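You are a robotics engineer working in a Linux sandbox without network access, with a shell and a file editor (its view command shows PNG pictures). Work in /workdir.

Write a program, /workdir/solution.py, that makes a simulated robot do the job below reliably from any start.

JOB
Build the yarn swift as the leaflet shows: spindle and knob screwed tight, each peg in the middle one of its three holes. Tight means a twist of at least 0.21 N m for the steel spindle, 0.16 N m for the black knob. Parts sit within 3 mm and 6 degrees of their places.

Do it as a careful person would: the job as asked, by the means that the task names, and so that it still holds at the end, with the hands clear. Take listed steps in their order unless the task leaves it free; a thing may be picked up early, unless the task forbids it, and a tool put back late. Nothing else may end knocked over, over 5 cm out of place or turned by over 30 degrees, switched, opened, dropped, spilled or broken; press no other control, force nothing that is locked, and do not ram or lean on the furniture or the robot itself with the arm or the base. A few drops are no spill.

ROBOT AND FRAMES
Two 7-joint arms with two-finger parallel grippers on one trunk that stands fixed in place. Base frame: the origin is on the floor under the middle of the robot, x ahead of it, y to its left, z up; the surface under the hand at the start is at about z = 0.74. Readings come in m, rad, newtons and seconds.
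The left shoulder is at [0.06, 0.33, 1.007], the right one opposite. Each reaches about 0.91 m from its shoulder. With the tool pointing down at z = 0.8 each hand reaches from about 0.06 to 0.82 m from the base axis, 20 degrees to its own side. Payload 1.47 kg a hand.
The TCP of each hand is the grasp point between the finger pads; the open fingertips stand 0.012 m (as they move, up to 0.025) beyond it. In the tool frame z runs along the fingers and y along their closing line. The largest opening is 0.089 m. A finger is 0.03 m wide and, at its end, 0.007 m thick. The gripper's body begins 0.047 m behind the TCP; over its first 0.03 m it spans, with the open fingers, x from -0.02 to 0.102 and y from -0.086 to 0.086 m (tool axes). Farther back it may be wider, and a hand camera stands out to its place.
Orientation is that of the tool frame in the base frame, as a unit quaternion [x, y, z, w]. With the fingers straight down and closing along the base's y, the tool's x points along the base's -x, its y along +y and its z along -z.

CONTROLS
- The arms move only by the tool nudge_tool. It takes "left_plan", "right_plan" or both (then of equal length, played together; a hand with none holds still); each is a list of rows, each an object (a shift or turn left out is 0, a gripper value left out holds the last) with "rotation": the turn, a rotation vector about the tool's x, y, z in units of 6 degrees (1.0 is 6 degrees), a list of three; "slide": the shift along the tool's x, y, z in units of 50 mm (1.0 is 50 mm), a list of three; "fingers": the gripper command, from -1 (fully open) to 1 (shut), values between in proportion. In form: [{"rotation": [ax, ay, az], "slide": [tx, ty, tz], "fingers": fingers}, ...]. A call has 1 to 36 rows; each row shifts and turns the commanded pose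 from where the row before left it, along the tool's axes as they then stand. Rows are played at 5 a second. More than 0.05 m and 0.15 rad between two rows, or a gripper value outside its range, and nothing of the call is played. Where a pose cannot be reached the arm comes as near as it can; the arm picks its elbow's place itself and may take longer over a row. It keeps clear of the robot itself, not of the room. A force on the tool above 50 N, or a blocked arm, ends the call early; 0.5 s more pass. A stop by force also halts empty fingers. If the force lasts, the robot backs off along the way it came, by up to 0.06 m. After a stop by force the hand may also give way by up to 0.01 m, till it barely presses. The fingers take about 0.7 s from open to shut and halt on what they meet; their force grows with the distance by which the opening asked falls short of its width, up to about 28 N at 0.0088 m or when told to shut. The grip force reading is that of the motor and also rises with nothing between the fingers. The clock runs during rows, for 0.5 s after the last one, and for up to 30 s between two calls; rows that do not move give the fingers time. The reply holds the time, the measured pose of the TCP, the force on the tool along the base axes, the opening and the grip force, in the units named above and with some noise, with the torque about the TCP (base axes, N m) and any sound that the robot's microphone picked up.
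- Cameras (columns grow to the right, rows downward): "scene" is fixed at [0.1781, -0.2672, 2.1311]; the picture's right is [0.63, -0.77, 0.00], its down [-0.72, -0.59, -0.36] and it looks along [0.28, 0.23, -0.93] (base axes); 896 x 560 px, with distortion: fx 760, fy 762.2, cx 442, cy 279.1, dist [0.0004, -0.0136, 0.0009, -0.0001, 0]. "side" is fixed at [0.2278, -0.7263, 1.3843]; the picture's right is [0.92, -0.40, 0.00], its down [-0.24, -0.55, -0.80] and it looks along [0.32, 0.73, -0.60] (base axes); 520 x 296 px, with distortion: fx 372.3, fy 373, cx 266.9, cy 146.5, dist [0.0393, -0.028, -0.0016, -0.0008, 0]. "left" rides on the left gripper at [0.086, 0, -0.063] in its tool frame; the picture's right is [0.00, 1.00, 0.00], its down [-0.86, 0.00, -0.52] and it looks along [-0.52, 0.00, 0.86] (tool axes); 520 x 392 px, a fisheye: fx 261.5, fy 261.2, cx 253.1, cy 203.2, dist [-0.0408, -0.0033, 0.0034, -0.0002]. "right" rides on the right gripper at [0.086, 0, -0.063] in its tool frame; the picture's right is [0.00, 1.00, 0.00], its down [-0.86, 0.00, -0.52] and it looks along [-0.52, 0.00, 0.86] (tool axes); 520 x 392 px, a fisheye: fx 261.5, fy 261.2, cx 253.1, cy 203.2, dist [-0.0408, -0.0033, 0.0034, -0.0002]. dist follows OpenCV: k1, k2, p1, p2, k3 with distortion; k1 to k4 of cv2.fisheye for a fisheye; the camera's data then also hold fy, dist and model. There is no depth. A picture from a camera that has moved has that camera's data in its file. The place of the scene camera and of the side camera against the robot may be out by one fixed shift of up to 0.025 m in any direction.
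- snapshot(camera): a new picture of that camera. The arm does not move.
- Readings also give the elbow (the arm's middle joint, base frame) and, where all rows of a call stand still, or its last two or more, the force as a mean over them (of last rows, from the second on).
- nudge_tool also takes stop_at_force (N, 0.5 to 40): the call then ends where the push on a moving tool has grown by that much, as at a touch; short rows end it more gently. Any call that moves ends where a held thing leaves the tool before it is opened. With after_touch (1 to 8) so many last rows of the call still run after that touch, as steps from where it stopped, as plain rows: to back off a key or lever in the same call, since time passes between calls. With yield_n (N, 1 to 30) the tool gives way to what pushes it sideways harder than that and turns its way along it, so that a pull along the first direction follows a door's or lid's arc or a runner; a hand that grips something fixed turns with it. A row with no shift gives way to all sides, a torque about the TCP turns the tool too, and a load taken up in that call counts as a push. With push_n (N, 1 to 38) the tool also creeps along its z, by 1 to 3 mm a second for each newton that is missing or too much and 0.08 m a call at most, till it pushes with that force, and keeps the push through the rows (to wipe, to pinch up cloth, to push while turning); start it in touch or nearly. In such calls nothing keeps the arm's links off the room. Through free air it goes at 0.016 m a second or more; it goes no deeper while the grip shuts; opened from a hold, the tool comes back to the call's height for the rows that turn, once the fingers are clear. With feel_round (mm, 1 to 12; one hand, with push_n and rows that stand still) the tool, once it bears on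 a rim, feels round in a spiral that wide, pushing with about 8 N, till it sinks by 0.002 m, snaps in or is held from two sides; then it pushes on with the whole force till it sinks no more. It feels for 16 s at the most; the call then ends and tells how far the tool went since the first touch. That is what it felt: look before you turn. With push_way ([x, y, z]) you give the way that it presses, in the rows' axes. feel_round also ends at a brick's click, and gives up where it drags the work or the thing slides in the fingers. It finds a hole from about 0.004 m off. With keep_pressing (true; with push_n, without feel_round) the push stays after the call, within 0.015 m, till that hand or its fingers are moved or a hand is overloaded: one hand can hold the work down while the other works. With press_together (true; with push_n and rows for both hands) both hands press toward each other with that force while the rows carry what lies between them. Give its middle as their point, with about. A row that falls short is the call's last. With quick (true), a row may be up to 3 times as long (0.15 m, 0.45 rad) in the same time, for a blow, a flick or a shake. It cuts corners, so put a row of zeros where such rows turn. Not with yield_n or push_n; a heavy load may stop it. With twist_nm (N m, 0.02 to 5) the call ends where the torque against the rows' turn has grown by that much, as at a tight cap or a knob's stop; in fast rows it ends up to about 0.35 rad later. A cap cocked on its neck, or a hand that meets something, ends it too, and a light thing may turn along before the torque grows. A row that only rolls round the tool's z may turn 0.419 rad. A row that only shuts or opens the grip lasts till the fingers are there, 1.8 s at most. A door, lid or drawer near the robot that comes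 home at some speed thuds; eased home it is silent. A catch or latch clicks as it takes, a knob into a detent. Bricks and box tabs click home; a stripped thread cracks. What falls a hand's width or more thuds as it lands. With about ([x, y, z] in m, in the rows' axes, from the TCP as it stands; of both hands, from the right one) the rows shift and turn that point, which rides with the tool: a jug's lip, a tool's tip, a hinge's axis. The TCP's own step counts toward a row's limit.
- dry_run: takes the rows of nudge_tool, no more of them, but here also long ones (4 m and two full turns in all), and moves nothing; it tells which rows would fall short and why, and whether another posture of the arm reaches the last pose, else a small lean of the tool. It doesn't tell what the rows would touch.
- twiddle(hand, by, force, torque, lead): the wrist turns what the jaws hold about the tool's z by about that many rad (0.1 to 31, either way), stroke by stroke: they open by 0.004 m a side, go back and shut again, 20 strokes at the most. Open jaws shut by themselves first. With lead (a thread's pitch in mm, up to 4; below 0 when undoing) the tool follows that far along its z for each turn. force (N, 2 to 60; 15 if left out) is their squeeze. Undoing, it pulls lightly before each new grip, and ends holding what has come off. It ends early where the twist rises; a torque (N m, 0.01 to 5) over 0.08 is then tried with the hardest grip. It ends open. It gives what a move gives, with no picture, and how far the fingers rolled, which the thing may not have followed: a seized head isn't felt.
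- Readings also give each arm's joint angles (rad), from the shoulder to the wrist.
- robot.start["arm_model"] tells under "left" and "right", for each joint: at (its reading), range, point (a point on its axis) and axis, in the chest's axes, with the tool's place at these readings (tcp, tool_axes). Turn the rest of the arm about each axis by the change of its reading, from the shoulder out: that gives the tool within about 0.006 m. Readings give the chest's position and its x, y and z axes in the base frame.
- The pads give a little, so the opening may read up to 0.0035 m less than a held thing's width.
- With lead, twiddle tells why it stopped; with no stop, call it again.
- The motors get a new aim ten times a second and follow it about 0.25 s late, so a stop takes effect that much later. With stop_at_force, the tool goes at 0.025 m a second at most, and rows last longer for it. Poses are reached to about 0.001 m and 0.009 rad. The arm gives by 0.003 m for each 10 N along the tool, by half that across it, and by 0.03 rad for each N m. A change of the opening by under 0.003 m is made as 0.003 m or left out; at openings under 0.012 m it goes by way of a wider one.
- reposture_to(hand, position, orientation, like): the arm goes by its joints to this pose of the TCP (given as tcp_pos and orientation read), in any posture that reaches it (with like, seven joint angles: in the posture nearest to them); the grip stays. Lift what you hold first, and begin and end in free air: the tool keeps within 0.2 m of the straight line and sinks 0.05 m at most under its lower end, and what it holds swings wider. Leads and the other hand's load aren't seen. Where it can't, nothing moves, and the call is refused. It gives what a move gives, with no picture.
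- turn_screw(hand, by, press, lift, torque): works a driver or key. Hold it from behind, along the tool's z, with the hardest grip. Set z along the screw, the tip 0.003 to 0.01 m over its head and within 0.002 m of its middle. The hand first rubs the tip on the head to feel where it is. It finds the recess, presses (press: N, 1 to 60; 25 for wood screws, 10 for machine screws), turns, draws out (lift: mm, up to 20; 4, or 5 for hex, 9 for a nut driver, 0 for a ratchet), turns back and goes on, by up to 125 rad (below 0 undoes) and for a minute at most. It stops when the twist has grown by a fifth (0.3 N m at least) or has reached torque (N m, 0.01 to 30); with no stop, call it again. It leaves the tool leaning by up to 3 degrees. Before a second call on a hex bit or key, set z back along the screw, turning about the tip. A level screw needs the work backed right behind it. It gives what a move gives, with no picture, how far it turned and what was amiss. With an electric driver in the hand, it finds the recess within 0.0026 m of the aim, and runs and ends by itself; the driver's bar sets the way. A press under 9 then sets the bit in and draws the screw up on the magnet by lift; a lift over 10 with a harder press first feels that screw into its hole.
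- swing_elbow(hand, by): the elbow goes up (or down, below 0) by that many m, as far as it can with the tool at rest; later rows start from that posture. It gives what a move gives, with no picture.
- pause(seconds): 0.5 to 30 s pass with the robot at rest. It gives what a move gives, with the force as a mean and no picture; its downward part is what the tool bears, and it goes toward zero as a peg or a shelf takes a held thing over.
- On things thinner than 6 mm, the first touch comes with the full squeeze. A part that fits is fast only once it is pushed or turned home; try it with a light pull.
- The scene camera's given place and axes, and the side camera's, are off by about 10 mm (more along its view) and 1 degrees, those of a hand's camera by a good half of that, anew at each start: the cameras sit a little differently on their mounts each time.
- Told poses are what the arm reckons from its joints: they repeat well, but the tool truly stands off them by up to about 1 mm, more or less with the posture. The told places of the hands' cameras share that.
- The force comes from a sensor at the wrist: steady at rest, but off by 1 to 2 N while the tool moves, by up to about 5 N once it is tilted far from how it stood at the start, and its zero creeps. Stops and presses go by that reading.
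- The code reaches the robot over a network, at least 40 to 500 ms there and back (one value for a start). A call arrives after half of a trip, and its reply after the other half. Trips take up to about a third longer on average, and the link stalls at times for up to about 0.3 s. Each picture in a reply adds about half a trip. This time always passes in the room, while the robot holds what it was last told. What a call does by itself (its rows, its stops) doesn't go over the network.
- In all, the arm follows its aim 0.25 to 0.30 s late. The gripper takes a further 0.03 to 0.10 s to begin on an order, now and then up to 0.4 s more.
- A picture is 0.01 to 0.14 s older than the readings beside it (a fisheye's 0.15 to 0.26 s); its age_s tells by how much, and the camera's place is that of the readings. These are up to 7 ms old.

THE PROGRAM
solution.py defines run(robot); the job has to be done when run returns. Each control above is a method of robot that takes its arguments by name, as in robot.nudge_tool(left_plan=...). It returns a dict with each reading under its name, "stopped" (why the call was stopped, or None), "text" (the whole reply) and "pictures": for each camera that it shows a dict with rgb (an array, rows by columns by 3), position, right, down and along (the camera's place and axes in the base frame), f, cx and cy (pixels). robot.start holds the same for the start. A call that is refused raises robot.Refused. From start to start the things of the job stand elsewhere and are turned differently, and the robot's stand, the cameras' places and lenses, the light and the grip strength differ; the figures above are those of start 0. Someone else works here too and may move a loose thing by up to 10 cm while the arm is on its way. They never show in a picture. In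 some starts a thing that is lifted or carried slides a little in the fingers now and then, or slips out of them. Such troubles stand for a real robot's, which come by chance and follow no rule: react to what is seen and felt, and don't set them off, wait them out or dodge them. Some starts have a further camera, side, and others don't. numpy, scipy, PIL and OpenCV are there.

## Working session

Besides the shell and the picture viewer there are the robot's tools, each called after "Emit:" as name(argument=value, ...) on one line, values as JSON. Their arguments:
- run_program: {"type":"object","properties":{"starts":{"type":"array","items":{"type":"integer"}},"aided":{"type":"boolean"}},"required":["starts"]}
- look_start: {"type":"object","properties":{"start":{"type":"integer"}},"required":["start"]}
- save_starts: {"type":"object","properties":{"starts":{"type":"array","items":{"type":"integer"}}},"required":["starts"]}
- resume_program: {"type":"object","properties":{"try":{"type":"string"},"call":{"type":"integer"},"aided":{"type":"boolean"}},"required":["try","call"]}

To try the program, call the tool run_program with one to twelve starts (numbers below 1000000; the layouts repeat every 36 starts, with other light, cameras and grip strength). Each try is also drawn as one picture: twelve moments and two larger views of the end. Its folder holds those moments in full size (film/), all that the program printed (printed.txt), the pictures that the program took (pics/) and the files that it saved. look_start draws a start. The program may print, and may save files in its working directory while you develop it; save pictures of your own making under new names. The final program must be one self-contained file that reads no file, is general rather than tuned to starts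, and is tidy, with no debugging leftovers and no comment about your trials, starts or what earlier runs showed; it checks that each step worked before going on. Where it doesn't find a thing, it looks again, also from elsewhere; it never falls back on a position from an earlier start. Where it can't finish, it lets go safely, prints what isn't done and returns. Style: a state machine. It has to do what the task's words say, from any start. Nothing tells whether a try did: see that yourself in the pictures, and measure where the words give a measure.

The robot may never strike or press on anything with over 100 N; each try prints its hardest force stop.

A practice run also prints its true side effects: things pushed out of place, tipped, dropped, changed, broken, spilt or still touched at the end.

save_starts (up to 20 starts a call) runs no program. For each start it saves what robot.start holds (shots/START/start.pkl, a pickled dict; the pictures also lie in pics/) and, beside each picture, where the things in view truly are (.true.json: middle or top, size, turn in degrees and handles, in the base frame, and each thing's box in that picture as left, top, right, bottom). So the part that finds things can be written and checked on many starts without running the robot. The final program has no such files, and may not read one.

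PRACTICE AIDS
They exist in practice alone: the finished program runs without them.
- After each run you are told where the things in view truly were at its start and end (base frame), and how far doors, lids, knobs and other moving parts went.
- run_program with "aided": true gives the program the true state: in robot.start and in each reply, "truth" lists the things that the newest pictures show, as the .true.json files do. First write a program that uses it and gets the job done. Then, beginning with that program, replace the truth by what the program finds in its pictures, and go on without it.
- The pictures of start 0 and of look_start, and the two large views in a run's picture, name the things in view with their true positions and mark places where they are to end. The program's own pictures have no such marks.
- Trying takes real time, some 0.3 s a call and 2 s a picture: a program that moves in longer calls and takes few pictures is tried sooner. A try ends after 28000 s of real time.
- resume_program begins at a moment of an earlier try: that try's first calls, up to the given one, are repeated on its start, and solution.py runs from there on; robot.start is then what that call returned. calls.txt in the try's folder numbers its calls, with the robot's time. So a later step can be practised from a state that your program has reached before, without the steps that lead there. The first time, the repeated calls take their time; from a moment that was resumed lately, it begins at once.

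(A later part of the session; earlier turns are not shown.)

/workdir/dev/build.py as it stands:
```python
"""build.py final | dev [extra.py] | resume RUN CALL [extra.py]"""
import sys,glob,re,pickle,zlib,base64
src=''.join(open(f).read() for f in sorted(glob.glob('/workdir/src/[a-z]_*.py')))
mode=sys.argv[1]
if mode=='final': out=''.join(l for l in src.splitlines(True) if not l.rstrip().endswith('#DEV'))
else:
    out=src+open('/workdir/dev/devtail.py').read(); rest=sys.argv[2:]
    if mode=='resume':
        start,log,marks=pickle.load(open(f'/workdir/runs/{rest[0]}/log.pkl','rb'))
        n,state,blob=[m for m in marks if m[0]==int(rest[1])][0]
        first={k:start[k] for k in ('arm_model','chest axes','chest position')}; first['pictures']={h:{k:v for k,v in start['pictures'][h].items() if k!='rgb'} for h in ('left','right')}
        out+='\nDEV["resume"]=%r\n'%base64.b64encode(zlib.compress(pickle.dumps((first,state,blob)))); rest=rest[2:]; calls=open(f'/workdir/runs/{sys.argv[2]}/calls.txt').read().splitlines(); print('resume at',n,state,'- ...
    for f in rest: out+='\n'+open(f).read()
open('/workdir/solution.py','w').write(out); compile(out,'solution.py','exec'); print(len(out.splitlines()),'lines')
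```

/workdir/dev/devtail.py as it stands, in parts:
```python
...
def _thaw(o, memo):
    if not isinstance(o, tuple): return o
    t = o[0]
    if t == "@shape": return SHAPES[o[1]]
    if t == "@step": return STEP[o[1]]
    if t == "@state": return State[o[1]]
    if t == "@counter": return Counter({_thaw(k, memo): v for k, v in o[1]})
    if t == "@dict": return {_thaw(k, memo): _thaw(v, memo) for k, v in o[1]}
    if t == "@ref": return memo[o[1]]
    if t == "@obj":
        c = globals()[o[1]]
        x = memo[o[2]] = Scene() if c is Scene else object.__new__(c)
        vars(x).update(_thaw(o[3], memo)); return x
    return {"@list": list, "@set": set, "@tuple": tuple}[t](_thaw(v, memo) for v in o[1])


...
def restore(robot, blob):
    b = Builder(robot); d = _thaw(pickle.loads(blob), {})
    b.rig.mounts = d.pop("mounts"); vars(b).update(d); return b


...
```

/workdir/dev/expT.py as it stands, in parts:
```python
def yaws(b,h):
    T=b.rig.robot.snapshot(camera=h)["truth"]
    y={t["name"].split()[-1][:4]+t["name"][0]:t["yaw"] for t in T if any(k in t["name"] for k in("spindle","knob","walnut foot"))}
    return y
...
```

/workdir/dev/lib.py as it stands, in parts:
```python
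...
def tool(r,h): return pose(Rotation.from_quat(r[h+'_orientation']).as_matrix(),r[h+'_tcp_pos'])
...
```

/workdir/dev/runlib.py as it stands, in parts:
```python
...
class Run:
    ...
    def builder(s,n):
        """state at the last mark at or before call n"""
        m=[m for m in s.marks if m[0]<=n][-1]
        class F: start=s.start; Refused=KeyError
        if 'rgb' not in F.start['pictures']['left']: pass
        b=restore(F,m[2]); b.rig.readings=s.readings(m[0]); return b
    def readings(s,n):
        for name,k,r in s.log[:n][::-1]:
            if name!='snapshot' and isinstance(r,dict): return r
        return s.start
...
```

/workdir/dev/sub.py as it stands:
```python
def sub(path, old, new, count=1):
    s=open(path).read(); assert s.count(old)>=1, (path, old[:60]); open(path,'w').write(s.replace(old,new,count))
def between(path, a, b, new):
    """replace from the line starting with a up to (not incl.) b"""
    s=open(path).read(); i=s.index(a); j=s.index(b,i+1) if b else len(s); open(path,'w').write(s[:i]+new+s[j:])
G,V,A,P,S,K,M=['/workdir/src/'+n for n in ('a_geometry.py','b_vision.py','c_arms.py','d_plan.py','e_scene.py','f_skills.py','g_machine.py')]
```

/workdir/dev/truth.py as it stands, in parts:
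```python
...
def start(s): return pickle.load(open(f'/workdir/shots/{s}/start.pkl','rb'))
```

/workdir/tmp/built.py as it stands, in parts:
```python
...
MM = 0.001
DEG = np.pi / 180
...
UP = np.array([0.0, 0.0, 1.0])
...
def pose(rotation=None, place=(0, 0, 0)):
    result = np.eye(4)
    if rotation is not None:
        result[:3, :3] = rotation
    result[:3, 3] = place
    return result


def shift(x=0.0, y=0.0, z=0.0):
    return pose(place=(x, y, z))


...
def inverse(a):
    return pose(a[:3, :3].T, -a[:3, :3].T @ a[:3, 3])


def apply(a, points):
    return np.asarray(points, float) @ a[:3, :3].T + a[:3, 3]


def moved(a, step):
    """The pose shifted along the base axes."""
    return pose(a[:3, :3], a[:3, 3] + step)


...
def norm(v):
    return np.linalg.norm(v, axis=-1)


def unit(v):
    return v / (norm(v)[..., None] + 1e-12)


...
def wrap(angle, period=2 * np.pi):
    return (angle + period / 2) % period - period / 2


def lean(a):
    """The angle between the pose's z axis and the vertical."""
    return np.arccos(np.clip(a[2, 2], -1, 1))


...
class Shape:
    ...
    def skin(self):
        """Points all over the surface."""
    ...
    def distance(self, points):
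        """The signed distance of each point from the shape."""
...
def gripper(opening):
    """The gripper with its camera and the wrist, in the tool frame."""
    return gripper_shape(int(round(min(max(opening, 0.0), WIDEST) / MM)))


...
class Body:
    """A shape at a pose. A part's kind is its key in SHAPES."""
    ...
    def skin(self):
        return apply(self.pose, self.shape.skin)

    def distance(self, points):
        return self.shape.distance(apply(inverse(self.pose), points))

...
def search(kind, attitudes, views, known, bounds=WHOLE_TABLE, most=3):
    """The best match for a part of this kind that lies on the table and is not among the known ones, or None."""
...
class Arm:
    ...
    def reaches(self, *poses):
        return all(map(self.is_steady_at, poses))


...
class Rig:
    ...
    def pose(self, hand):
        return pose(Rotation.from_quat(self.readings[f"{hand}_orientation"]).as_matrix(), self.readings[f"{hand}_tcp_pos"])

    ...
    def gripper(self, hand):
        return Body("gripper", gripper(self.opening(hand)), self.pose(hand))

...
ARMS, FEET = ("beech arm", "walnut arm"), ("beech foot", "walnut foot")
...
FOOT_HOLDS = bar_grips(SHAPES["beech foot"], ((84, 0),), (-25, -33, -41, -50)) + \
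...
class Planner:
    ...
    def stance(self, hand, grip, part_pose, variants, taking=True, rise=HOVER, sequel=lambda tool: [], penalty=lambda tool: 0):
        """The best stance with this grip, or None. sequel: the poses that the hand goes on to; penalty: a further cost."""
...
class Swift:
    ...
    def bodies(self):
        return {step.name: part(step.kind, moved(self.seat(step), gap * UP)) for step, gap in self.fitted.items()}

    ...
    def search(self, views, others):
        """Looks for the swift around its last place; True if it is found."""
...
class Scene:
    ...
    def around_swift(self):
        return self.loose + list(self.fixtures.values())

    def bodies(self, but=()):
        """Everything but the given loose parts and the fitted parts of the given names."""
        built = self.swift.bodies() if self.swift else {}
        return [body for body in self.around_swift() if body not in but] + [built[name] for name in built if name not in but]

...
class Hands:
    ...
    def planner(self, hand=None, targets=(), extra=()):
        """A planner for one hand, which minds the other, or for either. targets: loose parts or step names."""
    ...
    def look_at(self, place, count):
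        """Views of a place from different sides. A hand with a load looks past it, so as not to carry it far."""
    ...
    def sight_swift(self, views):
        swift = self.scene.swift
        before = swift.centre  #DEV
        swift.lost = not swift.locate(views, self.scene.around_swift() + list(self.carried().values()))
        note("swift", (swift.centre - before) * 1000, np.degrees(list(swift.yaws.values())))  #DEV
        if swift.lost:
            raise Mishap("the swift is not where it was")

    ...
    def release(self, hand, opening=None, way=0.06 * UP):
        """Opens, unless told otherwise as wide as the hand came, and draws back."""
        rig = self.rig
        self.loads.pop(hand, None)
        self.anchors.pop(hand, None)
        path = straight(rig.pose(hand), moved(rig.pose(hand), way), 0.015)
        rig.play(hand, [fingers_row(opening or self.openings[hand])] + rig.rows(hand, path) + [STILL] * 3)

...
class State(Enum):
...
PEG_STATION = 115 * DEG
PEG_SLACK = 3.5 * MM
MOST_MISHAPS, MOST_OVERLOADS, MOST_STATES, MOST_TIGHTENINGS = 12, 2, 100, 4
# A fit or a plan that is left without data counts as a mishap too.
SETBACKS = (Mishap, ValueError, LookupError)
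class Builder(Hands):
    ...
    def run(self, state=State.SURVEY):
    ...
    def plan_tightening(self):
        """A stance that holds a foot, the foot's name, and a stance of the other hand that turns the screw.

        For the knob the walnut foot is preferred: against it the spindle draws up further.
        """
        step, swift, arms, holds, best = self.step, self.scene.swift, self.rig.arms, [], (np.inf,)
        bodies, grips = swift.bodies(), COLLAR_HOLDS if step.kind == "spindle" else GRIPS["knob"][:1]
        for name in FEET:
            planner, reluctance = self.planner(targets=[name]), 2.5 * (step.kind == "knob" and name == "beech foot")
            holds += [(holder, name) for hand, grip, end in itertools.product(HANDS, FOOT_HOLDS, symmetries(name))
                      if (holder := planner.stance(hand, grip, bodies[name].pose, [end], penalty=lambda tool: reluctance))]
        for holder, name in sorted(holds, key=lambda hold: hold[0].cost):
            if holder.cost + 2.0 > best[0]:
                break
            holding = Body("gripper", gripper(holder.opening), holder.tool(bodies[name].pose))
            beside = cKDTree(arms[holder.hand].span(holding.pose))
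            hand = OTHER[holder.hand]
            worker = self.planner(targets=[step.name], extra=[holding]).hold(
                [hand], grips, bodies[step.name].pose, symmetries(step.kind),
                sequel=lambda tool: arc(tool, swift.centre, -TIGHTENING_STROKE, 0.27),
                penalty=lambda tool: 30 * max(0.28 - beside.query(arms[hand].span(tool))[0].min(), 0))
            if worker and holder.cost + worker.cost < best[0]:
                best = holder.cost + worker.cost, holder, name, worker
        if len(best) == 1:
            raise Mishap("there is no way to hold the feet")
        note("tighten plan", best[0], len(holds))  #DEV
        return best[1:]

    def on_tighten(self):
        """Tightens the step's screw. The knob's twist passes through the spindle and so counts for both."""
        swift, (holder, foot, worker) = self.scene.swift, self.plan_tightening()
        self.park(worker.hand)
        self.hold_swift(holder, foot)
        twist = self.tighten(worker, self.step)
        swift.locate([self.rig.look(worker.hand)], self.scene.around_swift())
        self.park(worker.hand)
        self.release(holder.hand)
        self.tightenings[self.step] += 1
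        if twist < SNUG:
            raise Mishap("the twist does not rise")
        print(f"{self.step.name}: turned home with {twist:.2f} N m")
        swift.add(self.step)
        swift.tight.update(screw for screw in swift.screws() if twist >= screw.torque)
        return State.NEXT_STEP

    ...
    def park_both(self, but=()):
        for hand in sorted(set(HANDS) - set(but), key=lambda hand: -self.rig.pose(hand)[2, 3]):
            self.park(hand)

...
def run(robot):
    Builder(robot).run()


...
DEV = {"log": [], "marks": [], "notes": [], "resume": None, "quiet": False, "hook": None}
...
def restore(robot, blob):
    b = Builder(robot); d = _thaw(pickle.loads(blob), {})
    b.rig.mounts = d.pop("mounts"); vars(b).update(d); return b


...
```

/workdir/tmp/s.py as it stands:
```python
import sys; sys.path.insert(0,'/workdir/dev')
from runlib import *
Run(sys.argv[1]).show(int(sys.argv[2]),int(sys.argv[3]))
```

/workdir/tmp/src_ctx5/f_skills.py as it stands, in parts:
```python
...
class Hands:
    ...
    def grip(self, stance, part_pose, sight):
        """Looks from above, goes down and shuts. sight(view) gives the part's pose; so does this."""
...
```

```bash
cd /workdir; python3 dev/build.py dev >/dev/null; cat dev/lib.py | head -12; cat > tmp/retreat.py <<'E'
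import sys; sys.path.insert(0,'dev')
from runlib import *
import glob,os
# recorded knob tightenings: holder pose, opening, arms after the tightening; clearance on several ways back
for d in sorted(glob.glob('runs/0[46][301]_start*'))[:20]:
    if not os.path.exists(d+'/log.pkl'): continue
    L=open(d+'/notes.txt').read().splitlines()
    i=next((k for k,l in enumerate(L) if 'TIGHTEN knob' in l),None)
    if i is None: continue
    n=int(L[i].split()[0]); R=Run(os.path.basename(d))
    m=[k for k,m in enumerate(R.marks) if m[0]==n and m[1]=='TIGHTEN'][0]
    n2=R.marks[m+1][0] if m+1<len(R.marks) else len(R.log)
    name,k,r=R.log[n2-1]; h='left' if 'left_plan' in k else 'right'
    T=tool(R.readings(n2-1),h); op=r[h+'_gripper_width']
    class F: start=R.start; Refused=KeyError
    if 'rgb' not in F.start['pictures']['left']: continue
    b0=restore(F,R.marks[m][2]); b=restore(F,R.marks[m+1][2])
    sw=b.scene.swift; B=sw.bodies(); pts=np.vstack([B[a].skin() for a in ARMS])
    out=unit((T[:3,3]-sw.centre)*[1,1,0])
    def clear(way):
        return min(Body('g',gripper(op),moved(T,way*s)).distance(pts).min() for s in np.linspace(0,1,12))*1000
    rest=np.vstack([b.scene.clutter]+[x.skin() for x in b.scene.around_swift()])
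    def clear2(way):
        return min(Body('g',gripper(op),moved(T,way*s)).distance(rest).min() for s in np.linspace(0,1,6))*1000
    ways=[0*UP]+[0.09*UP+0.09*np.tan(a*DEG)*out for a in (0,15,25,35,45)]
    print(os.path.basename(d),h,'tilt %.0f'%np.degrees(np.pi-lean(T)),'cam out' if T[:3,0]@out>0 else 'cam in ','op %.0f'%(op*1000),'drag %.0f'%np.degrees(wrap(sw.yaws['beech arm']-b0.scene.swift.yaws['beech arm'])),
      ' '.join('%5.1f'%clear(w) for w in ways),'| -z %.1f'%clear(-0.1*T[:3,2]),'| rest',' '.join('%4.0f'%clear2(w) for w in ways), 'F',r[h+'_contact_force'][2])
E
python3 tmp/retreat.py
```

```text
import sys,pickle,glob,time,types; sys.path.insert(0,'/workdir/dev')
from mosaic import mosaic
_src=''.join(open(f).read() for f in sorted(glob.glob('/workdir/src/[a-z]_*.py')))+open('/workdir/dev/devtail.py').read()
open('/workdir/tmp/built.py','w').write(_src); sys.path.insert(0,'/workdir/tmp')
from built import *
np.set_printoptions(precision=3,suppress=True,linewidth=170)
def tool(r,h): return pose(Rotation.from_quat(r[h+'_orientation']).as_matrix(),r[h+'_tcp_pos'])
def mkview(e,mounts=None):
    return View(e[2],e[1],told_mount(e[2],tool(e[3],e[1])) if mounts is None else mounts[e[1]],[Body('gripper',gripper(e[3][h+'_gripper_width']),tool(e[3],h)) for h in HANDS])
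NAMES={'wooden spacer':'spacer','brass bearing ring':'ring','steel spindle':'spindle','black knob':'knob','peg block':'block','wooden peg':'peg'}
def truths(L):
    out=[]
043_start100 left tilt 50 cam in  op 60 drag -18 -12.4 -14.6 -13.3 -13.3 -12.7 -12.4 | -z -12.4 | rest  173  173  173  173  173  173 F -1.2
043_start89 left tilt 50 cam in  op 60 drag -19 -12.1 -14.3 -12.1 -12.1 -12.1 -12.1 | -z -12.1 | rest  107  107  107  107  107  107 F -0.4
043_start90 left tilt 50 cam in  op 60 drag -19 -10.4 -12.6 -12.5 -11.3 -10.4 -10.4 | -z -10.4 | rest  115  115  115  115  115  109 F -1.8
043_start91 left tilt 50 cam in  op 60 drag -17 -12.7 -15.0 -13.2 -13.2 -12.9 -12.7 | -z -12.7 | rest  116  116  116  116  116  116 F -1.8
043_start92 left tilt 50 cam in  op 60 drag -18 -11.8 -14.0 -12.1 -11.8 -11.8 -11.8 | -z -11.8 | rest  140  140  140  140  140  140 F -2.0
043_start93 left tilt 50 cam in  op 60 drag -19 -11.6 -13.8 -12.2 -11.7 -11.7 -11.6 | -z -11.6 | rest   38   38   31   27   23   21 F -0.3
043_start94 right tilt 50 cam in  op 60 drag -20 -11.9 -14.0 -12.0 -11.9 -11.9 -11.9 | -z -11.9 | rest  222  222  222  222  222  222 F -1.9
043_start95 left tilt 50 cam in  op 60 drag -19 -12.3 -14.5 -12.6 -12.3 -12.3 -12.3 | -z -12.3 | rest  103  103  103  103  100   92 F -2.5
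043_start96 left tilt 50 cam in  op 68 drag -17 -11.4 -13.7 -12.7 -11.7 -11.4 -11.4 | -z -11.4 | rest   15   15   15   15   15    7 F -3.2
043_start97 left tilt 50 cam in  op 68 drag -19 -14.8 -16.4 -16.2 -15.1 -14.8 -14.8 | -z -14.8 | rest   66   66   66   66   63   59 F -1.5
043_start98 right tilt 50 cam in  op 54 drag -14 -10.9 -13.1 -13.1 -11.8 -10.9 -11.0 | -z -10.9 | rest  348  348  348  348  348  348 F -1.5
043_start99 left tilt 50 cam in  op 60 drag -19 -13.0 -15.1 -13.0 -13.0 -13.0 -13.0 | -z -13.0 | rest   29   29   29   29   29   26 F -2.0
060_start125 left tilt 50 cam in  op 60 drag -17 -10.7 -13.0 -12.4 -12.3 -11.1 -10.7 | -z -10.7 | rest   80   80   80   78   71   64 F -1.8
060_start129 left tilt 50 cam in  op 60 drag -18 -12.0 -14.3 -13.6 -13.6 -12.6 -12.0 | -z -12.0 | rest   91   91   91   91   91   91 F -1.9
060_start133 left tilt 50 cam in  op 60 drag -19 -12.8 -15.0 -14.2 -13.0 -12.8 -12.8 | -z -12.8 | rest   80   80   80   80   80   80 F -1.9
060_start134 right tilt 50 cam in  op 60 drag -19 -11.4 -13.5 -11.7 -11.7 -11.4 -11.4 | -z -11.4 | rest  337  337  337  337  337  337 F -2.9
060_start135 left tilt 50 cam in  op 60 drag -18 -12.8 -15.0 -12.8 -12.8 -12.8 -12.8 | -z -12.8 | rest   88   88   88   88   88   88 F -2.7
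```

```bash
cd /workdir; cat > tmp/retreat2.py <<'E'
exec(open('tmp/retreat.py').read().split("    def clear(way)")[0]+'''
    op=0.050
    def clear(a,way,pts=pts):
        return min(Body('g',gripper(op),moved(T,a+way*s)).distance(pts).min() for s in np.linspace(0,1,12))*1000
    rest=np.vstack([b.scene.clutter]+[x.skin() for x in b.scene.around_swift()])
    z=-T[:3,2]
    print(os.path.basename(d),h,'rest %.1f'%clear(0*UP,0*UP),'back %.1f'%clear(0*UP,0.06*z),'up after',' '.join('%5.1f'%clear(k*z,0.12*UP) for k in (0.03,0.04,0.05,0.06,0.07,0.08)),'others %.0f %.0f'%(clear(0*UP,0*UP,rest),clear(0*UP,0.07*z,rest)), b.rig.arms[h].reaches(moved(T,0.07*z)))
''')
E
python3 tmp/retreat2.py
```

```text
043_start100 left rest -9.6 back -9.6 up after  -4.8   1.0   6.6   9.3  14.1  18.2 others 178 178 True
043_start89 left rest -9.3 back -9.3 up after  -4.9   1.1   7.0  10.3  15.1  19.0 others 111 110 True
043_start90 left rest -7.6 back -7.6 up after  -3.2   0.6   8.2  11.6  16.2  20.2 others 115 106 True
043_start91 left rest -10.0 back -10.0 up after  -5.2   0.8   6.2   9.2  14.0  17.9 others 121 121 True
043_start92 left rest -9.0 back -9.0 up after  -4.7   0.9   7.0  10.5  15.2  19.1 others 145 145 True
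043_start93 left rest -8.8 back -8.8 up after  -4.3   0.8   7.0  10.6  15.4  19.0 others 41 25 True
043_start94 right rest -9.1 back -9.1 up after  -4.7   1.8   7.9  10.9  15.7  19.8 others 226 226 True
043_start95 left rest -9.5 back -9.5 up after  -5.1   0.5   6.8  10.0  14.6  18.6 others 103 94 True
043_start96 left rest -7.0 back -7.0 up after  -2.4   1.8   9.7  13.2  17.6  21.6 others 15 2 True
043_start97 left rest -9.6 back -9.6 up after  -5.2  -1.0   5.6   8.7  13.7  17.5 others 72 65 True
043_start98 right rest -9.4 back -9.4 up after  -4.6   1.1   6.1   8.9  13.7  17.8 others 349 349 True
043_start99 left rest -10.1 back -10.1 up after  -5.6   0.3   6.1   9.3  13.9  17.9 others 29 22 True
060_start125 left rest -8.0 back -8.0 up after  -3.2   2.5   8.0  11.0  15.8  19.8 others 80 66 True
060_start129 left rest -9.3 back -9.3 up after  -4.5   1.1   6.5   9.2  13.9  18.1 others 96 96 True
060_start133 left rest -10.0 back -10.0 up after  -5.7  -1.2   5.6   8.7  13.2  17.4 others 84 84 True
060_start134 right rest -8.7 back -8.7 up after  -3.8   2.3   8.5  11.4  16.2  20.2 others 339 339 True
060_start135 left rest -10.0 back -10.0 up after  -5.4   0.8   6.4   9.6  14.4  18.3 others 93 93 True
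```

```bash
cd /workdir; cat > tmp/p19.py <<'E'
import sys; sys.path.insert(0,'/workdir/dev')
from sub import *
sub(M,'''PEG_SLACK = 3.5 * MM
''','''PEG_SLACK = 3.5 * MM
RETREAT = 55 * MM
''')
sub(M,'''                      if (holder := planner.stance(hand, grip, bodies[name].pose, [end], penalty=lambda tool: reluctance))]
''','''                      if (holder := planner.stance(hand, grip, bodies[name].pose, [end], penalty=lambda tool: reluctance,
                                                   sequel=lambda tool: [tool @ shift(z=-RETREAT)]))]
''')
sub(M,'''        self.release(holder.hand)
        self.tightenings''','''        # The knob drags an arm round over the holding hand, which therefore leaves backward rather than upward.
        self.release(holder.hand, holder.grip.width + 0.012, -RETREAT * self.rig.pose(holder.hand)[:3, 2])
        self.tightenings''')
E
cat > tmp/tplans.py <<'E'
import sys; sys.path.insert(0,'dev')
from runlib import *
import glob,os,json
out={}
for d in sorted(glob.glob('runs/0[346][306]_start*')):
    if not os.path.exists(d+'/log.pkl') or d[5:8] not in ('036','043','060'): continue
    R=Run(os.path.basename(d))
    class F: start=R.start; Refused=KeyError
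    if 'rgb' not in F.start['pictures']['left']: continue
    for m in R.marks:
        if m[1]=='TIGHTEN':
            b=restore(F,m[2]); b.rig.readings=R.readings(m[0])
            try:
                h,name,w=b.plan_tightening(); s='%s %s g%d e%d op%.0f c%.2f | w%.2f'%(h.hand,name,FOOT_HOLDS.index(h.grip),h.variant[0,0]<0,h.opening*1000,h.cost,w.cost)
            except Exception as e: s=repr(e)
            print(d[5:],m[0],b.step.name,s,flush=True)
E
python3 tmp/tplans.py > tmp/tp_old.txt; python3 tmp/p19.py; python3 tmp/tplans.py > tmp/tp_new.txt; wc -l tmp/tp_old.txt; diff tmp/tp_old.txt tmp/tp_new.txt | grep -c '^>' ; paste -d'\n' tmp/tp_old.txt tmp/tp_new.txt | awk 'NR%2==1{a=$0; ka=$4$5$6$7$8; next} {if (ka!=$4$5$6$7$8) {print a; print $0; print ""}}'
```

```text
61 tmp/tp_old.txt
9
036_start78 119 spindle right walnut foot g4 e1 op68 c2.17 | w2.25
036_start78 119 spindle left walnut foot g2 e0 op68 c2.02 | w2.45

043_start96 232 knob left beech foot g3 e0 op68 c5.28 | w2.16
043_start96 232 knob right beech foot g3 e1 op68 c5.32 | w2.21
```

```bash
cd /workdir; python3 - <<'E'
import re,glob,collections
import numpy as np
def sw(l):
    m=re.search(r'swift \[(.*?)\] \[(.*?)\]',l)
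    return (np.array(m.group(1).split(),float),np.array(m.group(2).split(),float)) if m else None
S=collections.defaultdict(list)
for f in sorted(glob.glob('runs/0[346][0356]_start*/notes.txt')):
    if f[5:8] not in ('036','043','045','060'): continue
    hist=[]; last=None
    for l in open(f).read().splitlines():
        if ' t=' in l and not l.startswith(' '):
            w=l.split(); hist.append(w[2]+' '+' '.join(w[3:]).rstrip('1234 '))
        elif s:=sw(l):
            key=' > '.join(hist[-3:]) if hist else ''
            S[key].append((np.linalg.norm(s[0]),f[5:18],l.split()[0])); hist=hist[-1:]
for k,v in sorted(S.items(),key=lambda kv:-len(kv[1])):
    d=np.array([x[0] for x in v])
    if d.max()>4: print('%-75s n=%3d med %.1f  >4mm: %d max %.1f'%(k,len(d),np.median(d),(d>4).sum(),d.max()),max(v)[1:])
E
```

```text
MOUNT spindle > SCREW spindle > CHECK spindle                               n= 30 med 1.5  >4mm: 1 max 4.2 ('036_start73/n', '117')
MOUNT knob > SCREW knob > CHECK knob                                        n= 30 med 1.2  >4mm: 6 max 7.3 ('043_start96/n', '225')
CHECK beech foot > FETCH walnut foot > MOUNT walnut foot                    n= 28 med 0.6  >4mm: 1 max 7.0 ('036_start87/n', '59')
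TURN_ARMS knob > TIGHTEN knob                                               n= 21 med 0.9  >4mm: 1 max 4.1 ('060_start125/', '283')
TIGHTEN knob > FETCH peg > MOUNT peg                                        n= 15 med 11.9  >4mm: 15 max 16.5 ('036_start78/n', '275')
TIGHTEN knob > TURN_ARMS peg                                                n= 15 med 10.1  >4mm: 13 max 15.1 ('036_start86/n', '274')
SEARCH upper ring > FETCH upper ring > MOUNT upper ring                     n=  3 med 1.5  >4mm: 1 max 7.6 ('036_start80/n', '239')
```

```bash
cd /workdir; cat > tmp/stop_after_knob.py <<'E'
def _main(b, state):
    orig = b.on_tighten
    def t():
        orig(); b.park_both(); b.sight_swift(b.look_at(b.scene.swift.centre + 0.1 * UP, 1)); b.park_both(); return State.DONE
    b.on_tighten = t
    b.run(state)
DEV["main"] = _main
E
python3 dev/build.py resume 061_start133 58 tmp/stop_after_knob.py
```

```text
resume at 58 NEXT_STEP -> call 311
2757 lines
```

Emit:
resume_program(try="061_start133", call=311, aided=true)

```text
start 133: the program ran to its end; ended at 671 s after 1 calls; force stops 0; side effects: none; picture: runs/062_start133/film.png
truly, at the start (base frame, m): beech foot middle [0.613, -0.049, 0.753], turned 136.0 degrees; walnut foot middle [0.643, -0.191, 0.753], turned 5.0 degrees; beech arm middle [0.467, 0.192, 0.749], turned -82.0 degrees; walnut arm middle [0.426, -0.201, 0.749], turned 100.0 degrees; wooden spacer middle [0.716, -0.358, 0.753], turned 2.0 degrees; brass bearing ring middle [0.642, 0.079, 0.744], turned 149.0 degrees; brass bearing ring middle [0.662, -0.294, 0.744], turned -46.0 degrees; wooden peg middle [0.586, 0.207, 0.798], turned 120.0 degrees; wooden peg middle [0.611, 0.163, 0.798], turned 119.0 degrees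; wooden peg middle [0.63, 0.231, 0.798], turned 119.0 degrees; wooden peg middle [0.654, 0.188, 0.798], turned 119.0 degrees; steel spindle middle [0.679, 0.306, 0.751], turned 101.0 degrees; black knob middle [0.741, -0.277, 0.75], turned 121.0 degrees; peg block middle [0.642, 0.21, 0.753], turned -61.0 degrees
truly, at the end (base frame, m): beech foot middle [0.522, -0.1, 0.753], turned -157.0 degrees; walnut foot middle [0.522, -0.1, 0.753], turned -66.0 degrees; beech arm middle [0.521, -0.1, 0.825], turned -117.0 degrees; walnut arm middle [0.521, -0.1, 0.825], turned -27.0 degrees; wooden spacer middle [0.521, -0.1, 0.795], turned 67.0 degrees; brass bearing ring middle [0.521, -0.1, 0.838], turned -58.0 degrees; wooden peg middle [0.586, 0.207, 0.798], turned 120.0 degrees; wooden peg middle [0.611, 0.163, 0.798], turned 119.0 degrees; wooden peg middle [0.63, 0.231, 0.798], turned 119.0 degrees; wooden peg middle [0.654, 0.188, 0.798], turned 119.0 degrees; steel spindle middle [0.522, -0.1, 0.799], turned -32.0 degrees; black knob middle [0.522, -0.1, 0.853], turned -120.0 degrees; peg block middle [0.642, 0.21, 0.753], turned -61.0 degrees; leaflet middle [0.88, 0.008, 0.873], turned -85.0 degrees
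Traceback (most recent call last):
  File "solution.py", line 2739, in run
    b = restore(lg, blob)
  File "solution.py", line 2712, in restore
    b = Builder(robot); d = _thaw(pickle.loads(blob), {})
                            ~~~~~^^^^^^^^^^^^^^^^^^^^^^^^
  File "solution.py", line 2694, in _thaw
    if t == "@dict": return {_thaw(k, memo): _thaw(v, memo) for k, v in o[1]}
                                             ~~~~~^^^^^^^^^
  File "solution.py", line 2697, in _thaw
    c = globals()[o[1]]
        ~~~~~~~~~^^^^^^
KeyError: 'function'

calls 1 real 1
```

```bash
cd /workdir; python3 - <<'E'
import sys; sys.path.insert(0,'dev')
from sub import *
sub('dev/devtail.py','''    if t == "@obj":
''','''    if t == "@obj" and o[1] == "function": return None
    if t == "@obj":
''')
sub('dev/devtail.py','vars(b).update(d); return b','vars(b).update({k: v for k, v in d.items() if not k.startswith("on_")}); return b')
E
python3 dev/build.py resume 061_start133 58 tmp/stop_after_knob.py
```

```text
resume at 58 NEXT_STEP -> call 311
2758 lines
```

Emit:
resume_program(try="061_start133", call=311, aided=true)

```text
start 133: the program ran to its end; ended at 726 s after 23 calls; force stops 0; side effects: none; picture: runs/063_start133/film.png
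truly, at the start (base frame, m): beech foot middle [0.613, -0.049, 0.753], turned 136.0 degrees; walnut foot middle [0.643, -0.191, 0.753], turned 5.0 degrees; beech arm middle [0.467, 0.192, 0.749], turned -82.0 degrees; walnut arm middle [0.426, -0.201, 0.749], turned 100.0 degrees; wooden spacer middle [0.716, -0.358, 0.753], turned 2.0 degrees; brass bearing ring middle [0.642, 0.079, 0.744], turned 149.0 degrees; brass bearing ring middle [0.662, -0.294, 0.744], turned -46.0 degrees; wooden peg middle [0.586, 0.207, 0.798], turned 120.0 degrees; wooden peg middle [0.611, 0.163, 0.798], turned 119.0 degrees; wooden peg middle [0.63, 0.231, 0.798], turned 119.0 degrees; wooden peg middle [0.654, 0.188, 0.798], turned 119.0 degrees; steel spindle middle [0.679, 0.306, 0.751], turned 101.0 degrees; black knob middle [0.741, -0.277, 0.75], turned 121.0 degrees; peg block middle [0.642, 0.21, 0.753], turned -61.0 degrees
truly, at the end (base frame, m): beech foot middle [0.521, -0.1, 0.753], turned -157.0 degrees; walnut foot middle [0.521, -0.1, 0.753], turned -66.0 degrees; beech arm middle [0.521, -0.1, 0.825], turned -129.0 degrees; walnut arm middle [0.521, -0.1, 0.825], turned -38.0 degrees; wooden spacer middle [0.521, -0.1, 0.795], turned 30.0 degrees; brass bearing ring middle [0.521, -0.1, 0.838], turned -69.0 degrees; wooden peg middle [0.586, 0.207, 0.798], turned 120.0 degrees; wooden peg middle [0.611, 0.163, 0.798], turned 119.0 degrees; wooden peg middle [0.63, 0.231, 0.798], turned 119.0 degrees; wooden peg middle [0.654, 0.188, 0.798], turned 119.0 degrees; steel spindle middle [0.521, -0.1, 0.799], turned -69.0 degrees; black knob middle [0.521, -0.1, 0.853], turned -168.0 degrees; starched round mat middle [0.625, 0.57, 0.788], turned -79.0 degrees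; peg block middle [0.642, 0.21, 0.753], turned -61.0 degrees
knob: turned home with 0.25 N m
calls 23 real 124
```

```bash
cd /workdir; for r in 036 043 045 060; do for f in runs/${r}_start*/notes.txt; do awk -v f=$(basename $(dirname $f)) '/^[0-9]+ t=/ {st=$3" "$4" "$5} /!!/ {print f, st, $0}' $f; done; done | cut -c1-190 | head -60
```

```text
036_start73 FETCH spindle     72 !! stopped in row 4 (left hand): the held thing left the tool; the commanded pose is now the measured one
036_start80 MOUNT upper ring    199 !! heard: thud
036_start80 MOUNT upper ring    199 !! stopped in row 5 (right hand): the held thing left the tool; the commanded pose is now the measured one
036_start85 HAND_OVER spindle     68 !! stopped in row 4 (left hand): the held thing left the tool; the commanded pose is now the measured one
036_start87 FETCH beech arm    171 !! stopped in row 4 (right hand): the held thing left the tool; the commanded pose is now the measured one
043_start92 FETCH spacer     143 !! stopped in row 4 (right hand): the held thing left the tool; the commanded pose is now the measured one
043_start92 MOUNT lower ring    172 !! stopped in row 6 (left hand): the held thing left the tool; the commanded pose is now the measured one
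043_start94 CLEAR_WAY beech foot    36 !! stopped in row 1 (left hand): the held thing left the tool; the commanded pose is now the measured one
043_start94 FETCH walnut arm    173 !! stopped in row 4 (left hand): the held thing left the tool; the commanded pose is now the measured one
045_start106 MOUNT lower ring    309 !! stopped in row 8 (left hand): the held thing left the tool; the commanded pose is now the measured one
060_start133 SCREW knob     264 !! heard: thud
060_start135 FETCH spindle     125 !! stopped in row 4 (left hand): the held thing left the tool; the commanded pose is now the measured one
060_start135 FETCH upper ring    264 !! stopped in row 4 (right hand): the held thing left the tool; the commanded pose is now the measured one
```

```bash
cd /workdir; cat > tmp/forces.py <<'E'
import sys; sys.path.insert(0,'dev')
from runlib import *
import glob,os,collections
S=collections.defaultdict(list)
for d in sorted(glob.glob('runs/0[346][3056]_start*')):
    if not os.path.exists(d+'/log.pkl') or d[5:8] not in ('036','043','060','045'): continue
    R=Run(os.path.basename(d))
    notes=[l.split() for l in open(d+'/notes.txt') if l[0].isdigit()]
    st={int(w[0]):w[2]+' '+' '.join(w[3:]).rstrip('1234 ') for w in notes}
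    cur=''
    for i,(name,k,r) in enumerate(R.log):
        cur=st.get(i,cur)
        if name not in('nudge_tool','reposture_to') or not isinstance(r,dict) or set(k)&{'push_n','twist_nm','about'} : continue
        h=k.get('hand') or ('left' if 'left_plan' in k else 'right')
        f=np.array(r[h+'_contact_force'])
        if r[h+'_grip_force']<5 and norm(f)>2.2 and r[h+'_tcp_pos'][2]<0.98 and np.pi-lean(tool(r,h))<60*DEG:
            S[cur,'stop' if 'stop_at_force' in k else ''].append((round(norm(f),1),d[5:],i+1))
for k,v in sorted(S.items(),key=lambda kv:-len(kv[1])): print(k,len(v),sorted(v)[::-1][:4])
E
python3 tmp/forces.py
```

```text
('PRESS peg', '') 142 [(np.float64(7.2), '036_start82', 357), (np.float64(6.9), '036_start82', 408), (np.float64(6.6), '060_start129', 465), (np.float64(6.6), '045_start106', 624)]
('TIGHTEN spindle', '') 24 [(np.float64(3.6), '036_start78', 137), (np.float64(3.6), '036_start78', 125), (np.float64(3.5), '036_start78', 131), (np.float64(3.5), '036_start78', 128)]
('TIGHTEN knob', '') 19 [(np.float64(4.4), '043_start89', 276), (np.float64(3.8), '036_start78', 268), (np.float64(3.6), '043_start96', 250), (np.float64(3.4), '043_start89', 261)]
('PRESS peg', 'stop') 7 [(np.float64(2.4), '045_start106', 521), (np.float64(2.4), '036_start86', 422), (np.float64(2.4), '036_start82', 359), (np.float64(2.4), '036_start82', 344)]
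('HAND_OVER spindle', '') 6 [(np.float64(3.6), '036_start78', 93), (np.float64(2.7), '045_start106', 94), (np.float64(2.6), '045_start106', 96), (np.float64(2.6), '043_start90', 80)]
('FETCH upper ring', 'stop') 5 [(np.float64(3.8), '036_start80', 234), (np.float64(3.7), '060_start125', 202), (np.float64(3.3), '060_start125', 214), (np.float64(2.8), '036_start80', 223)]
('TIGHTEN knob', 'stop') 4 [(np.float64(3.4), '043_start89', 263), (np.float64(3.4), '036_start78', 251), (np.float64(2.4), '043_start95', 238), (np.float64(2.2), '043_start90', 235)]
('TIGHTEN spindle', 'stop') 3 [(np.float64(3.6), '036_start78', 127), (np.float64(3.0), '045_start106', 219), (np.float64(2.2), '043_start95', 114)]
('HAND_OVER spindle', 'stop') 2 [(np.float64(2.7), '045_start106', 93), (np.float64(2.7), '043_start90', 79)]
('FETCH upper ring', '') 1 [(np.float64(5.0), '036_start80', 235)]
```

```bash
cd /workdir; python3 tmp/s.py 036_start82 334 366 | cut -c1-150; python3 tmp/s.py 036_start78 120 138 | cut -c1-150
```

```text
334 nudge l 3 {} t835.7 [480.1   0.2 901.2] F [0.1, -0.5, 0.8] M [0.09, 0.01, 0.01] w13.9 
335 nudge l 3 {} t836.9 [479.6   1.2 900.9] F [0.1, -0.6, 0.7] M [0.1, 0.0, 0.0] w13.9 
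336 nudge l 20 {'stop_at_force': 3.0} t839.3 [481.    1.  893.3] F [0.7, -0.5, 1.6] M [0.11, 0.08, 0.0] w13.9 stopped in row 9 (left hand): the force 
337 nudge l 1 {} t840.3 [484.9  -8.3 911.2] F [0.4, -1.0, 1.3] M [0.16, 0.05, 0.0] w13.9 
338 nudge l 3 {} t841.5 [484.6  -8.9 900.6] F [0.4, -0.9, 1.1] M [0.14, 0.05, 0.01] w13.9 
339 nudge l 20 {'stop_at_force': 3.0} t844.6 [485.3  -8.3 887.5] F [0.3, -0.6, 0.8] M [0.13, 0.02, 0.0] w13.9 stopped in row 12 (left hand): the force
340 nudge r 2 {} t845.6 [ 596.  -240.8  843.4] F [0.2, -0.5, 0.4] M [0.11, 0.08, 0.01] w28.1 
341 nudge l 14 {'stop_at_force': 9.0} t849.0 [485.9  -8.6 877.8] F [-0.5, 0.2, 2.2] M [0.09, -0.03, 0.0] w13.9 stopped in row 13 (left hand): the forc
342 nudge l 3 {} t850.4 [483.3  -9.  885. ] F [-0.1, -0.6, 1.3] M [0.1, -0.02, -0.01] w25.5 
343 nudge r 2 {} t851.6 [ 595.7 -241.   843.7] F [0.0, -0.6, 0.6] M [0.16, 0.08, 0.05] w28.1 
344 nudge l 18 {'stop_at_force': 3.0} t855.5 [485.4  -8.6 866.4] F [-0.2, -0.6, 2.3] M [0.14, -0.02, 0.01] w25.5 stopped in row 17 (left hand): the fo
345 nudge l 1 {} t856.6 [485.3  -8.6 866.5] F [0.1, -0.8, 1.5] M [0.15, 0.01, 0.0] w13.9 
346 nudge l 6 {'stop_at_force': 40} t858.4 [484.9  -9.1 866.2] F [-1.9, 2.2, 9.5] M [0.24, 0.03, 0.0] w13.9 
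347 nudge l 3 {} t860.7 [483.7  -8.6 870.9] F [0.4, -0.9, 1.1] M [0.16, 0.05, 0.0] w25.5 
348 nudge r 3 {} t861.9 [ 595.9 -240.7  842.8] F [-0.1, 0.0, -0.7] M [-0.1, -0.03, 0.04] w28.1 
349 nudge l 9 {'stop_at_force': 3.0} t863.8 [484.4  -9.8 866.6] F [0.1, -0.2, 1.7] M [0.06, 0.0, -0.01] w25.5 stopped in row 6 (left hand): the force 
350 nudge l 1 {} t864.8 [484.6  -9.5 866.6] F [-0.1, 0.3, 1.7] M [0.16, -0.07, 0.0] w13.9 
351 nudge l 8 {'stop_at_force': 40} t867.1 [484.6  -9.4 865.8] F [-3.2, 1.7, 12.4] M [0.23, 0.0, -0.01] w13.9 
352 nudge l 3 {} t869.4 [483.6  -8.1 868.5] F [0.3, -1.2, 2.7] M [0.14, 0.03, -0.01] w25.5 
353 nudge r 3 {} t870.7 [ 595.4 -241.   841. ] F [-0.2, -0.2, 0.0] M [-0.05, -0.04, 0.05] w28.1 
354 nudge l 7 {'stop_at_force': 3.0} t872.1 [484.4  -8.7 867.5] F [0.4, -1.1, 1.7] M [0.17, 0.04, -0.01] w25.5 stopped in row 4 (left hand): the force
355 nudge l 1 {} t873.2 [484.5  -8.5 867.6] F [0.2, -0.6, 1.6] M [0.18, 0.0, 0.0] w13.9 
356 nudge l 10 {'stop_at_force': 40} t875.8 [485.6  -9.2 865.5] F [-5.3, 3.7, 17.7] M [0.35, 0.16, 0.01] w13.9 
357 nudge l 3 {} t878.6 [485.   -9.3 868.5] F [0.6, -1.1, 7.1] M [0.13, 0.03, -0.01] w25.5 
358 nudge r 3 {} t879.9 [ 596.  -241.5  841.3] F [0.6, -0.6, 2.4] M [-0.1, -0.06, 0.09] w28.1 
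359 nudge l 7 {'stop_at_force': 3.0} t881.4 [484.5  -8.9 867.2] F [0.4, -0.4, 2.3] M [0.1, 0.02, 0.0] w25.5 stopped in row 4 (left hand): the force on
360 nudge l 10 {} t884.2 [484.1  -8.2 957.2] F [0.4, -0.5, 1.2] M [0.08, 0.04, -0.01] w39.7 
361 nudge r 9 {} t887.3 [ 595.8 -241.4  902. ] F [0.4, -0.2, -0.7] M [0.04, 0.04, -0.01] w57.7 
362 snap left
363 nudge r 11 {} t890.8 [ 380.6 -439.8 1029.7] F [0.5, -0.1, -0.9] M [0.01, 0.06, -0.01] w57.7 
364 nudge l 14 {} t894.9 [ 401.7 -173.3  898.4] F [0.1, -0.4, 1.3] M [0.06, 0.0, 0.0] w57.7 
365 snap left
366 nudge l 15 {'stop_at_force': 4} t899.0 [ 400.  -171.1  843. ] F [0.3, -0.8, 1.2] M [0.13, 0.03, 0.0] w57.7 
120 nudge r 17 {} t307.5 [ 647.1 -110.3  826. ] F [-0.3, -0.1, -0.7] M [0.05, -0.03, 0.0] w68.0 
121 snap right
122 nudge r 15 {'stop_at_force': 4} t311.3 [ 648.4 -109.9  769.8] F [-0.3, -0.2, -0.3] M [0.05, -0.05, -0.01] w68.0 
123 nudge r 3 {} t312.5 [ 646.9 -109.9  770.5] F [-0.6, 0.0, -0.5] M [0.03, -0.08, -0.02] w68.0 
124 nudge r 1 {} t313.7 [ 646.6 -109.9  770.6] F [-0.9, -0.1, -0.3] M [0.02, -0.16, -0.04] w38.0 
125 nudge l 21 {} t318.8 [584.7 -31.2 895.8] F [1.5, -3.0, 1.4] M [0.44, 0.27, 0.16] w51.5 
126 snap left
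127 nudge l 23 {'stop_at_force': 4} t324.2 [583.4 -31.5 796.4] F [1.5, -2.9, 1.4] M [0.43, 0.29, 0.15] w51.5 
128 nudge l 3 {} t325.4 [584.3 -32.2 796.4] F [1.3, -3.0, 1.2] M [0.43, 0.24, 0.16] w51.5 
129 nudge l 1 {} t326.6 [584.  -32.5 796.5] F [0.8, -3.3, 1.2] M [0.4, 0.34, 0.16] w28.8 
130 nudge l 21 {'twist_nm': 0.36} t330.3 [585.8 -29.9 796.6] F [1.1, -2.7, 1.7] M [0.4, 0.09, 0.03] w28.8 stopped in row 10 (left hand): the torque gr
131 nudge l 5 {} t332.3 [584.7 -33.2 796.1] F [1.2, -3.1, 1.1] M [0.42, 0.23, 0.18] w52.0 
132 nudge l 1 {} t333.5 [584.7 -33.  796.1] F [1.2, -2.8, 1.2] M [0.44, 0.28, 0.15] w28.8 
133 nudge l 21 {'twist_nm': 0.36} t342.3 [590.2 -27.5 797.1] F [0.9, 0.5, 0.2] M [0.39, 0.11, 0.18] w28.8 
134 nudge l 8 {} t344.7 [583.8 -34.  795.8] F [1.6, -2.7, 1.2] M [0.4, 0.27, 0.12] w51.5 
135 nudge l 1 {} t345.9 [584.4 -33.2 795.8] F [2.8, -1.2, 1.3] M [0.56, 0.19, 0.29] w29.3 
136 nudge l 21 {'twist_nm': 0.36} t347.1 [583.9 -33.4 795.8] F [1.2, -2.4, 1.2] M [0.52, 0.27, 0.02] w28.8 stopped in row 3 (left hand): the torque gr
137 nudge l 8 {} t349.5 [584.6 -32.6 855.9] F [1.5, -3.0, 1.3] M [0.44, 0.26, 0.13] w51.2 
138 snap left
```

```bash
cd /workdir; sed -n '/FETCH upper ring/,/CHECK upper ring/p' runs/060_start125/notes.txt | cut -c1-140 | head -50; python3 tmp/s.py 060_start125 199 226 | cut -c1-140; cat > tmp/t1.py <<'E'
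import sys; sys.path.insert(0,'dev')
from runlib import *
R=Run('060_start125')
for n in (202,214):
    b=R.builder(n); name,k,r=R.log[n-1]; h='left' if 'left_plan' in k else 'right'
    T=tool(r,h); g=Body('g',gripper(r[h+'_gripper_width']),T)
    print(n,h,T[:3,3],np.degrees(np.pi-lean(T)),b.scene.swift.centre)
    for x in b.scene.bodies():
        d=g.distance(x.skin()); 
        if d.min()<0.02: print('  ',x.kind,x.middle,'d %.1f'%(d.min()*1000),apply(inverse(T),x.skin()[d.argmin()])*1000)
    d=g.distance(b.scene.clutter); print('   clutter',d.min())
    print([(t['name'],np.round(t['centre'],4),t['yaw']) for t in R.log[n-2][2]['truth'] if 'ring' in t['name'] or 'arm' in t['name']])
E
python3 tmp/t1.py
```

```text
199 t=495 FETCH upper ring
   199 plan right right 11.71 3.71 2.08 34.50
   201 sight ring [-0.94 0.11 -0.00] 0.98 52
   202 MISHAP the hand touched something on its way down
202 t=507 RECOVER upper ring
204 t=514 SEARCH upper ring
   211 missing []
211 t=536 FETCH upper ring
   211 plan right right 11.68 3.71 2.08 34.50
   213 sight ring [0.31 -0.30 -0.00] 0.97 50
   214 MISHAP the hand touched something on its way down
214 t=548 RECOVER upper ring
217 t=560 SEARCH upper ring
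   224 missing []
224 t=581 FETCH upper ring
   224 plan right right 10.35 4.69 2.47 34.50
   226 sight ring [0.30 0.55 -0.00] 0.97 52
   228 grip 26.90 28.00 [0.50 -0.40 1.0]
   229 weight 0.50
229 t=596 MOUNT upper ring
   231 slid? 0.81 35 43 0.78 34 43
   231 load 1 [-0.26 -0.25 -0.01] [-0.02 0.03 0.00] 0.81 35
   231 cross beech arm 0.93 259 272
   231 cross beech foot 0.98 131 133
   231 swift [-0.66 1.4 0.0] [32.0 123.1 76.5 166.7]
   231 aim spindle [0.0 0.0 0.0] 0.00 0
   235 gap -0.15 [0.40 -0.80 1.7]
236 t=613 CHECK upper ring
199 snap right
200 nudge r 18 {} t502.8 [753.7 -76.1 840.3] F [0.6, -0.2, 0.4] M [0.02, 0.1, 0.03] w34.3 
201 snap right
202 nudge r 18 {'stop_at_force': 4} t507.4 [752.4 -77.8 777.4] F [2.1, -0.5, 3.0] M [0.02, 0.3, 0.03] w34.0 stopped in row 17 (right hand): 
203 nudge r 8 {} t509.9 [752.7 -77.8 836.4] F [0.6, -0.2, 0.4] M [0.01, 0.09, 0.02] w34.3 
204 nudge r 19 {} t514.5 [ 380.8 -440.8 1029.8] F [0.3, 0.2, 0.6] M [-0.03, 0.04, 0.01] w34.3 
205 nudge r 21 {} t520.2 [748.5 -79.2 923.7] F [0.4, -0.1, 0.6] M [0.01, 0.09, 0.02] w88.7 
206 snap right
207 nudge r 22 {} t526.0 [ 741.  -139.6  907.7] F [0.4, -0.1, 0.6] M [-0.02, 0.07, 0.01] w88.7 
208 snap right
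209 nudge r 36 {} t534.6 [704.4 -37.2 908. ] F [0.4, -0.1, 0.2] M [0.02, 0.06, -0.01] w88.7 
210 nudge r 2 {} t535.9 [704.5 -37.4 907.8] F [0.3, 0.0, 0.4] M [0.01, 0.06, 0.0] w88.7 
211 snap right
212 nudge r 16 {} t543.6 [752.6 -77.4 841.1] F [0.4, -0.1, 0.6] M [0.0, 0.06, 0.01] w34.8 
213 snap right
214 nudge r 18 {'stop_at_force': 4} t548.3 [753.1 -77.5 777. ] F [2.0, -0.4, 2.6] M [0.0, 0.26, 0.05] w34.8 stopped in row 17 (right hand): 
215 nudge r 8 {} t550.7 [752.6 -76.8 836.8] F [0.6, -0.4, 0.4] M [0.04, 0.09, 0.02] w34.8 
216 nudge r 19 {} t555.4 [ 379.1 -439.8 1029.1] F [0.6, 0.1, 0.1] M [-0.01, 0.09, 0.0] w34.8 
217 repos r 0 {} t559.7 [ 379.8 -440.4 1030.4] F [0.6, 0.0, 0.1] M [0.01, 0.09, 0.01] w34.8 
218 nudge r 21 {} t565.2 [747.9 -77.6 921.5] F [0.2, -0.3, 0.7] M [0.04, 0.06, 0.02] w88.7 
219 snap right
220 nudge r 22 {} t570.9 [ 742.2 -139.6  907.9] F [0.6, -0.3, 0.5] M [0.02, 0.1, 0.03] w88.7 
221 snap right
222 nudge r 36 {} t579.5 [704.6 -36.5 907.9] F [0.2, -0.2, 0.4] M [0.04, 0.05, 0.01] w88.7 
223 nudge r 2 {} t580.7 [704.7 -36.7 908.1] F [0.2, -0.1, 0.3] M [0.03, 0.04, 0.01] w88.7 
224 snap right
225 nudge r 16 {} t588.5 [752.2 -79.  845. ] F [0.5, -0.5, 0.9] M [-0.03, 0.08, 0.05] w34.8 
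226 snap right
202 right [ 0.752 -0.078  0.777] 12.008306283889477 [ 0.531 -0.03   0.74 ]
   ring [ 0.754 -0.072  0.744] d 7.3 [-3.17  11.595 29.346]
   leaflet [0.84  0.031 0.872] d 7.2 [ 16.387  65.508 -36.642]
   walnut arm [ 0.531 -0.03   0.825] d 2.1 [-12.249 -61.074 -41.87 ]
   clutter 0.5270638096862337
[('beech arm', array([ 0.531, -0.029,  0.825]), 77.0), ('walnut arm', array([ 0.531, -0.029,  0.825]), 167.0), ('brass bearing ring', array([ 0.531, -0.029,  0.812]), -81.0), ('brass bearing ring', array([ 0.754, -0.072,  0.744]), -97.0)]
214 right [ 0.753 -0.077  0.777] 11.815089056835875 [ 0.531 -0.03   0.74 ]
   ring [ 0.754 -0.073  0.744] d 7.3 [-4.1   12.864 29.989]
   leaflet [0.84  0.031 0.872] d 5.6 [ 15.915  64.704 -37.523]
   walnut arm [ 0.531 -0.03   0.825] d 2.4 [-12.809 -61.888 -41.99 ]
   clutter 0.5266921975876478
[('beech arm', array([ 0.531, -0.029,  0.825]), 77.0), ('walnut arm', array([ 0.531, -0.029,  0.825]), 167.0), ('brass bearing ring', array([ 0.531, -0.029,  0.812]), -81.0), ('brass bearing ring', array([ 0.754, -0.072,  0.744]), -97.0)]
```

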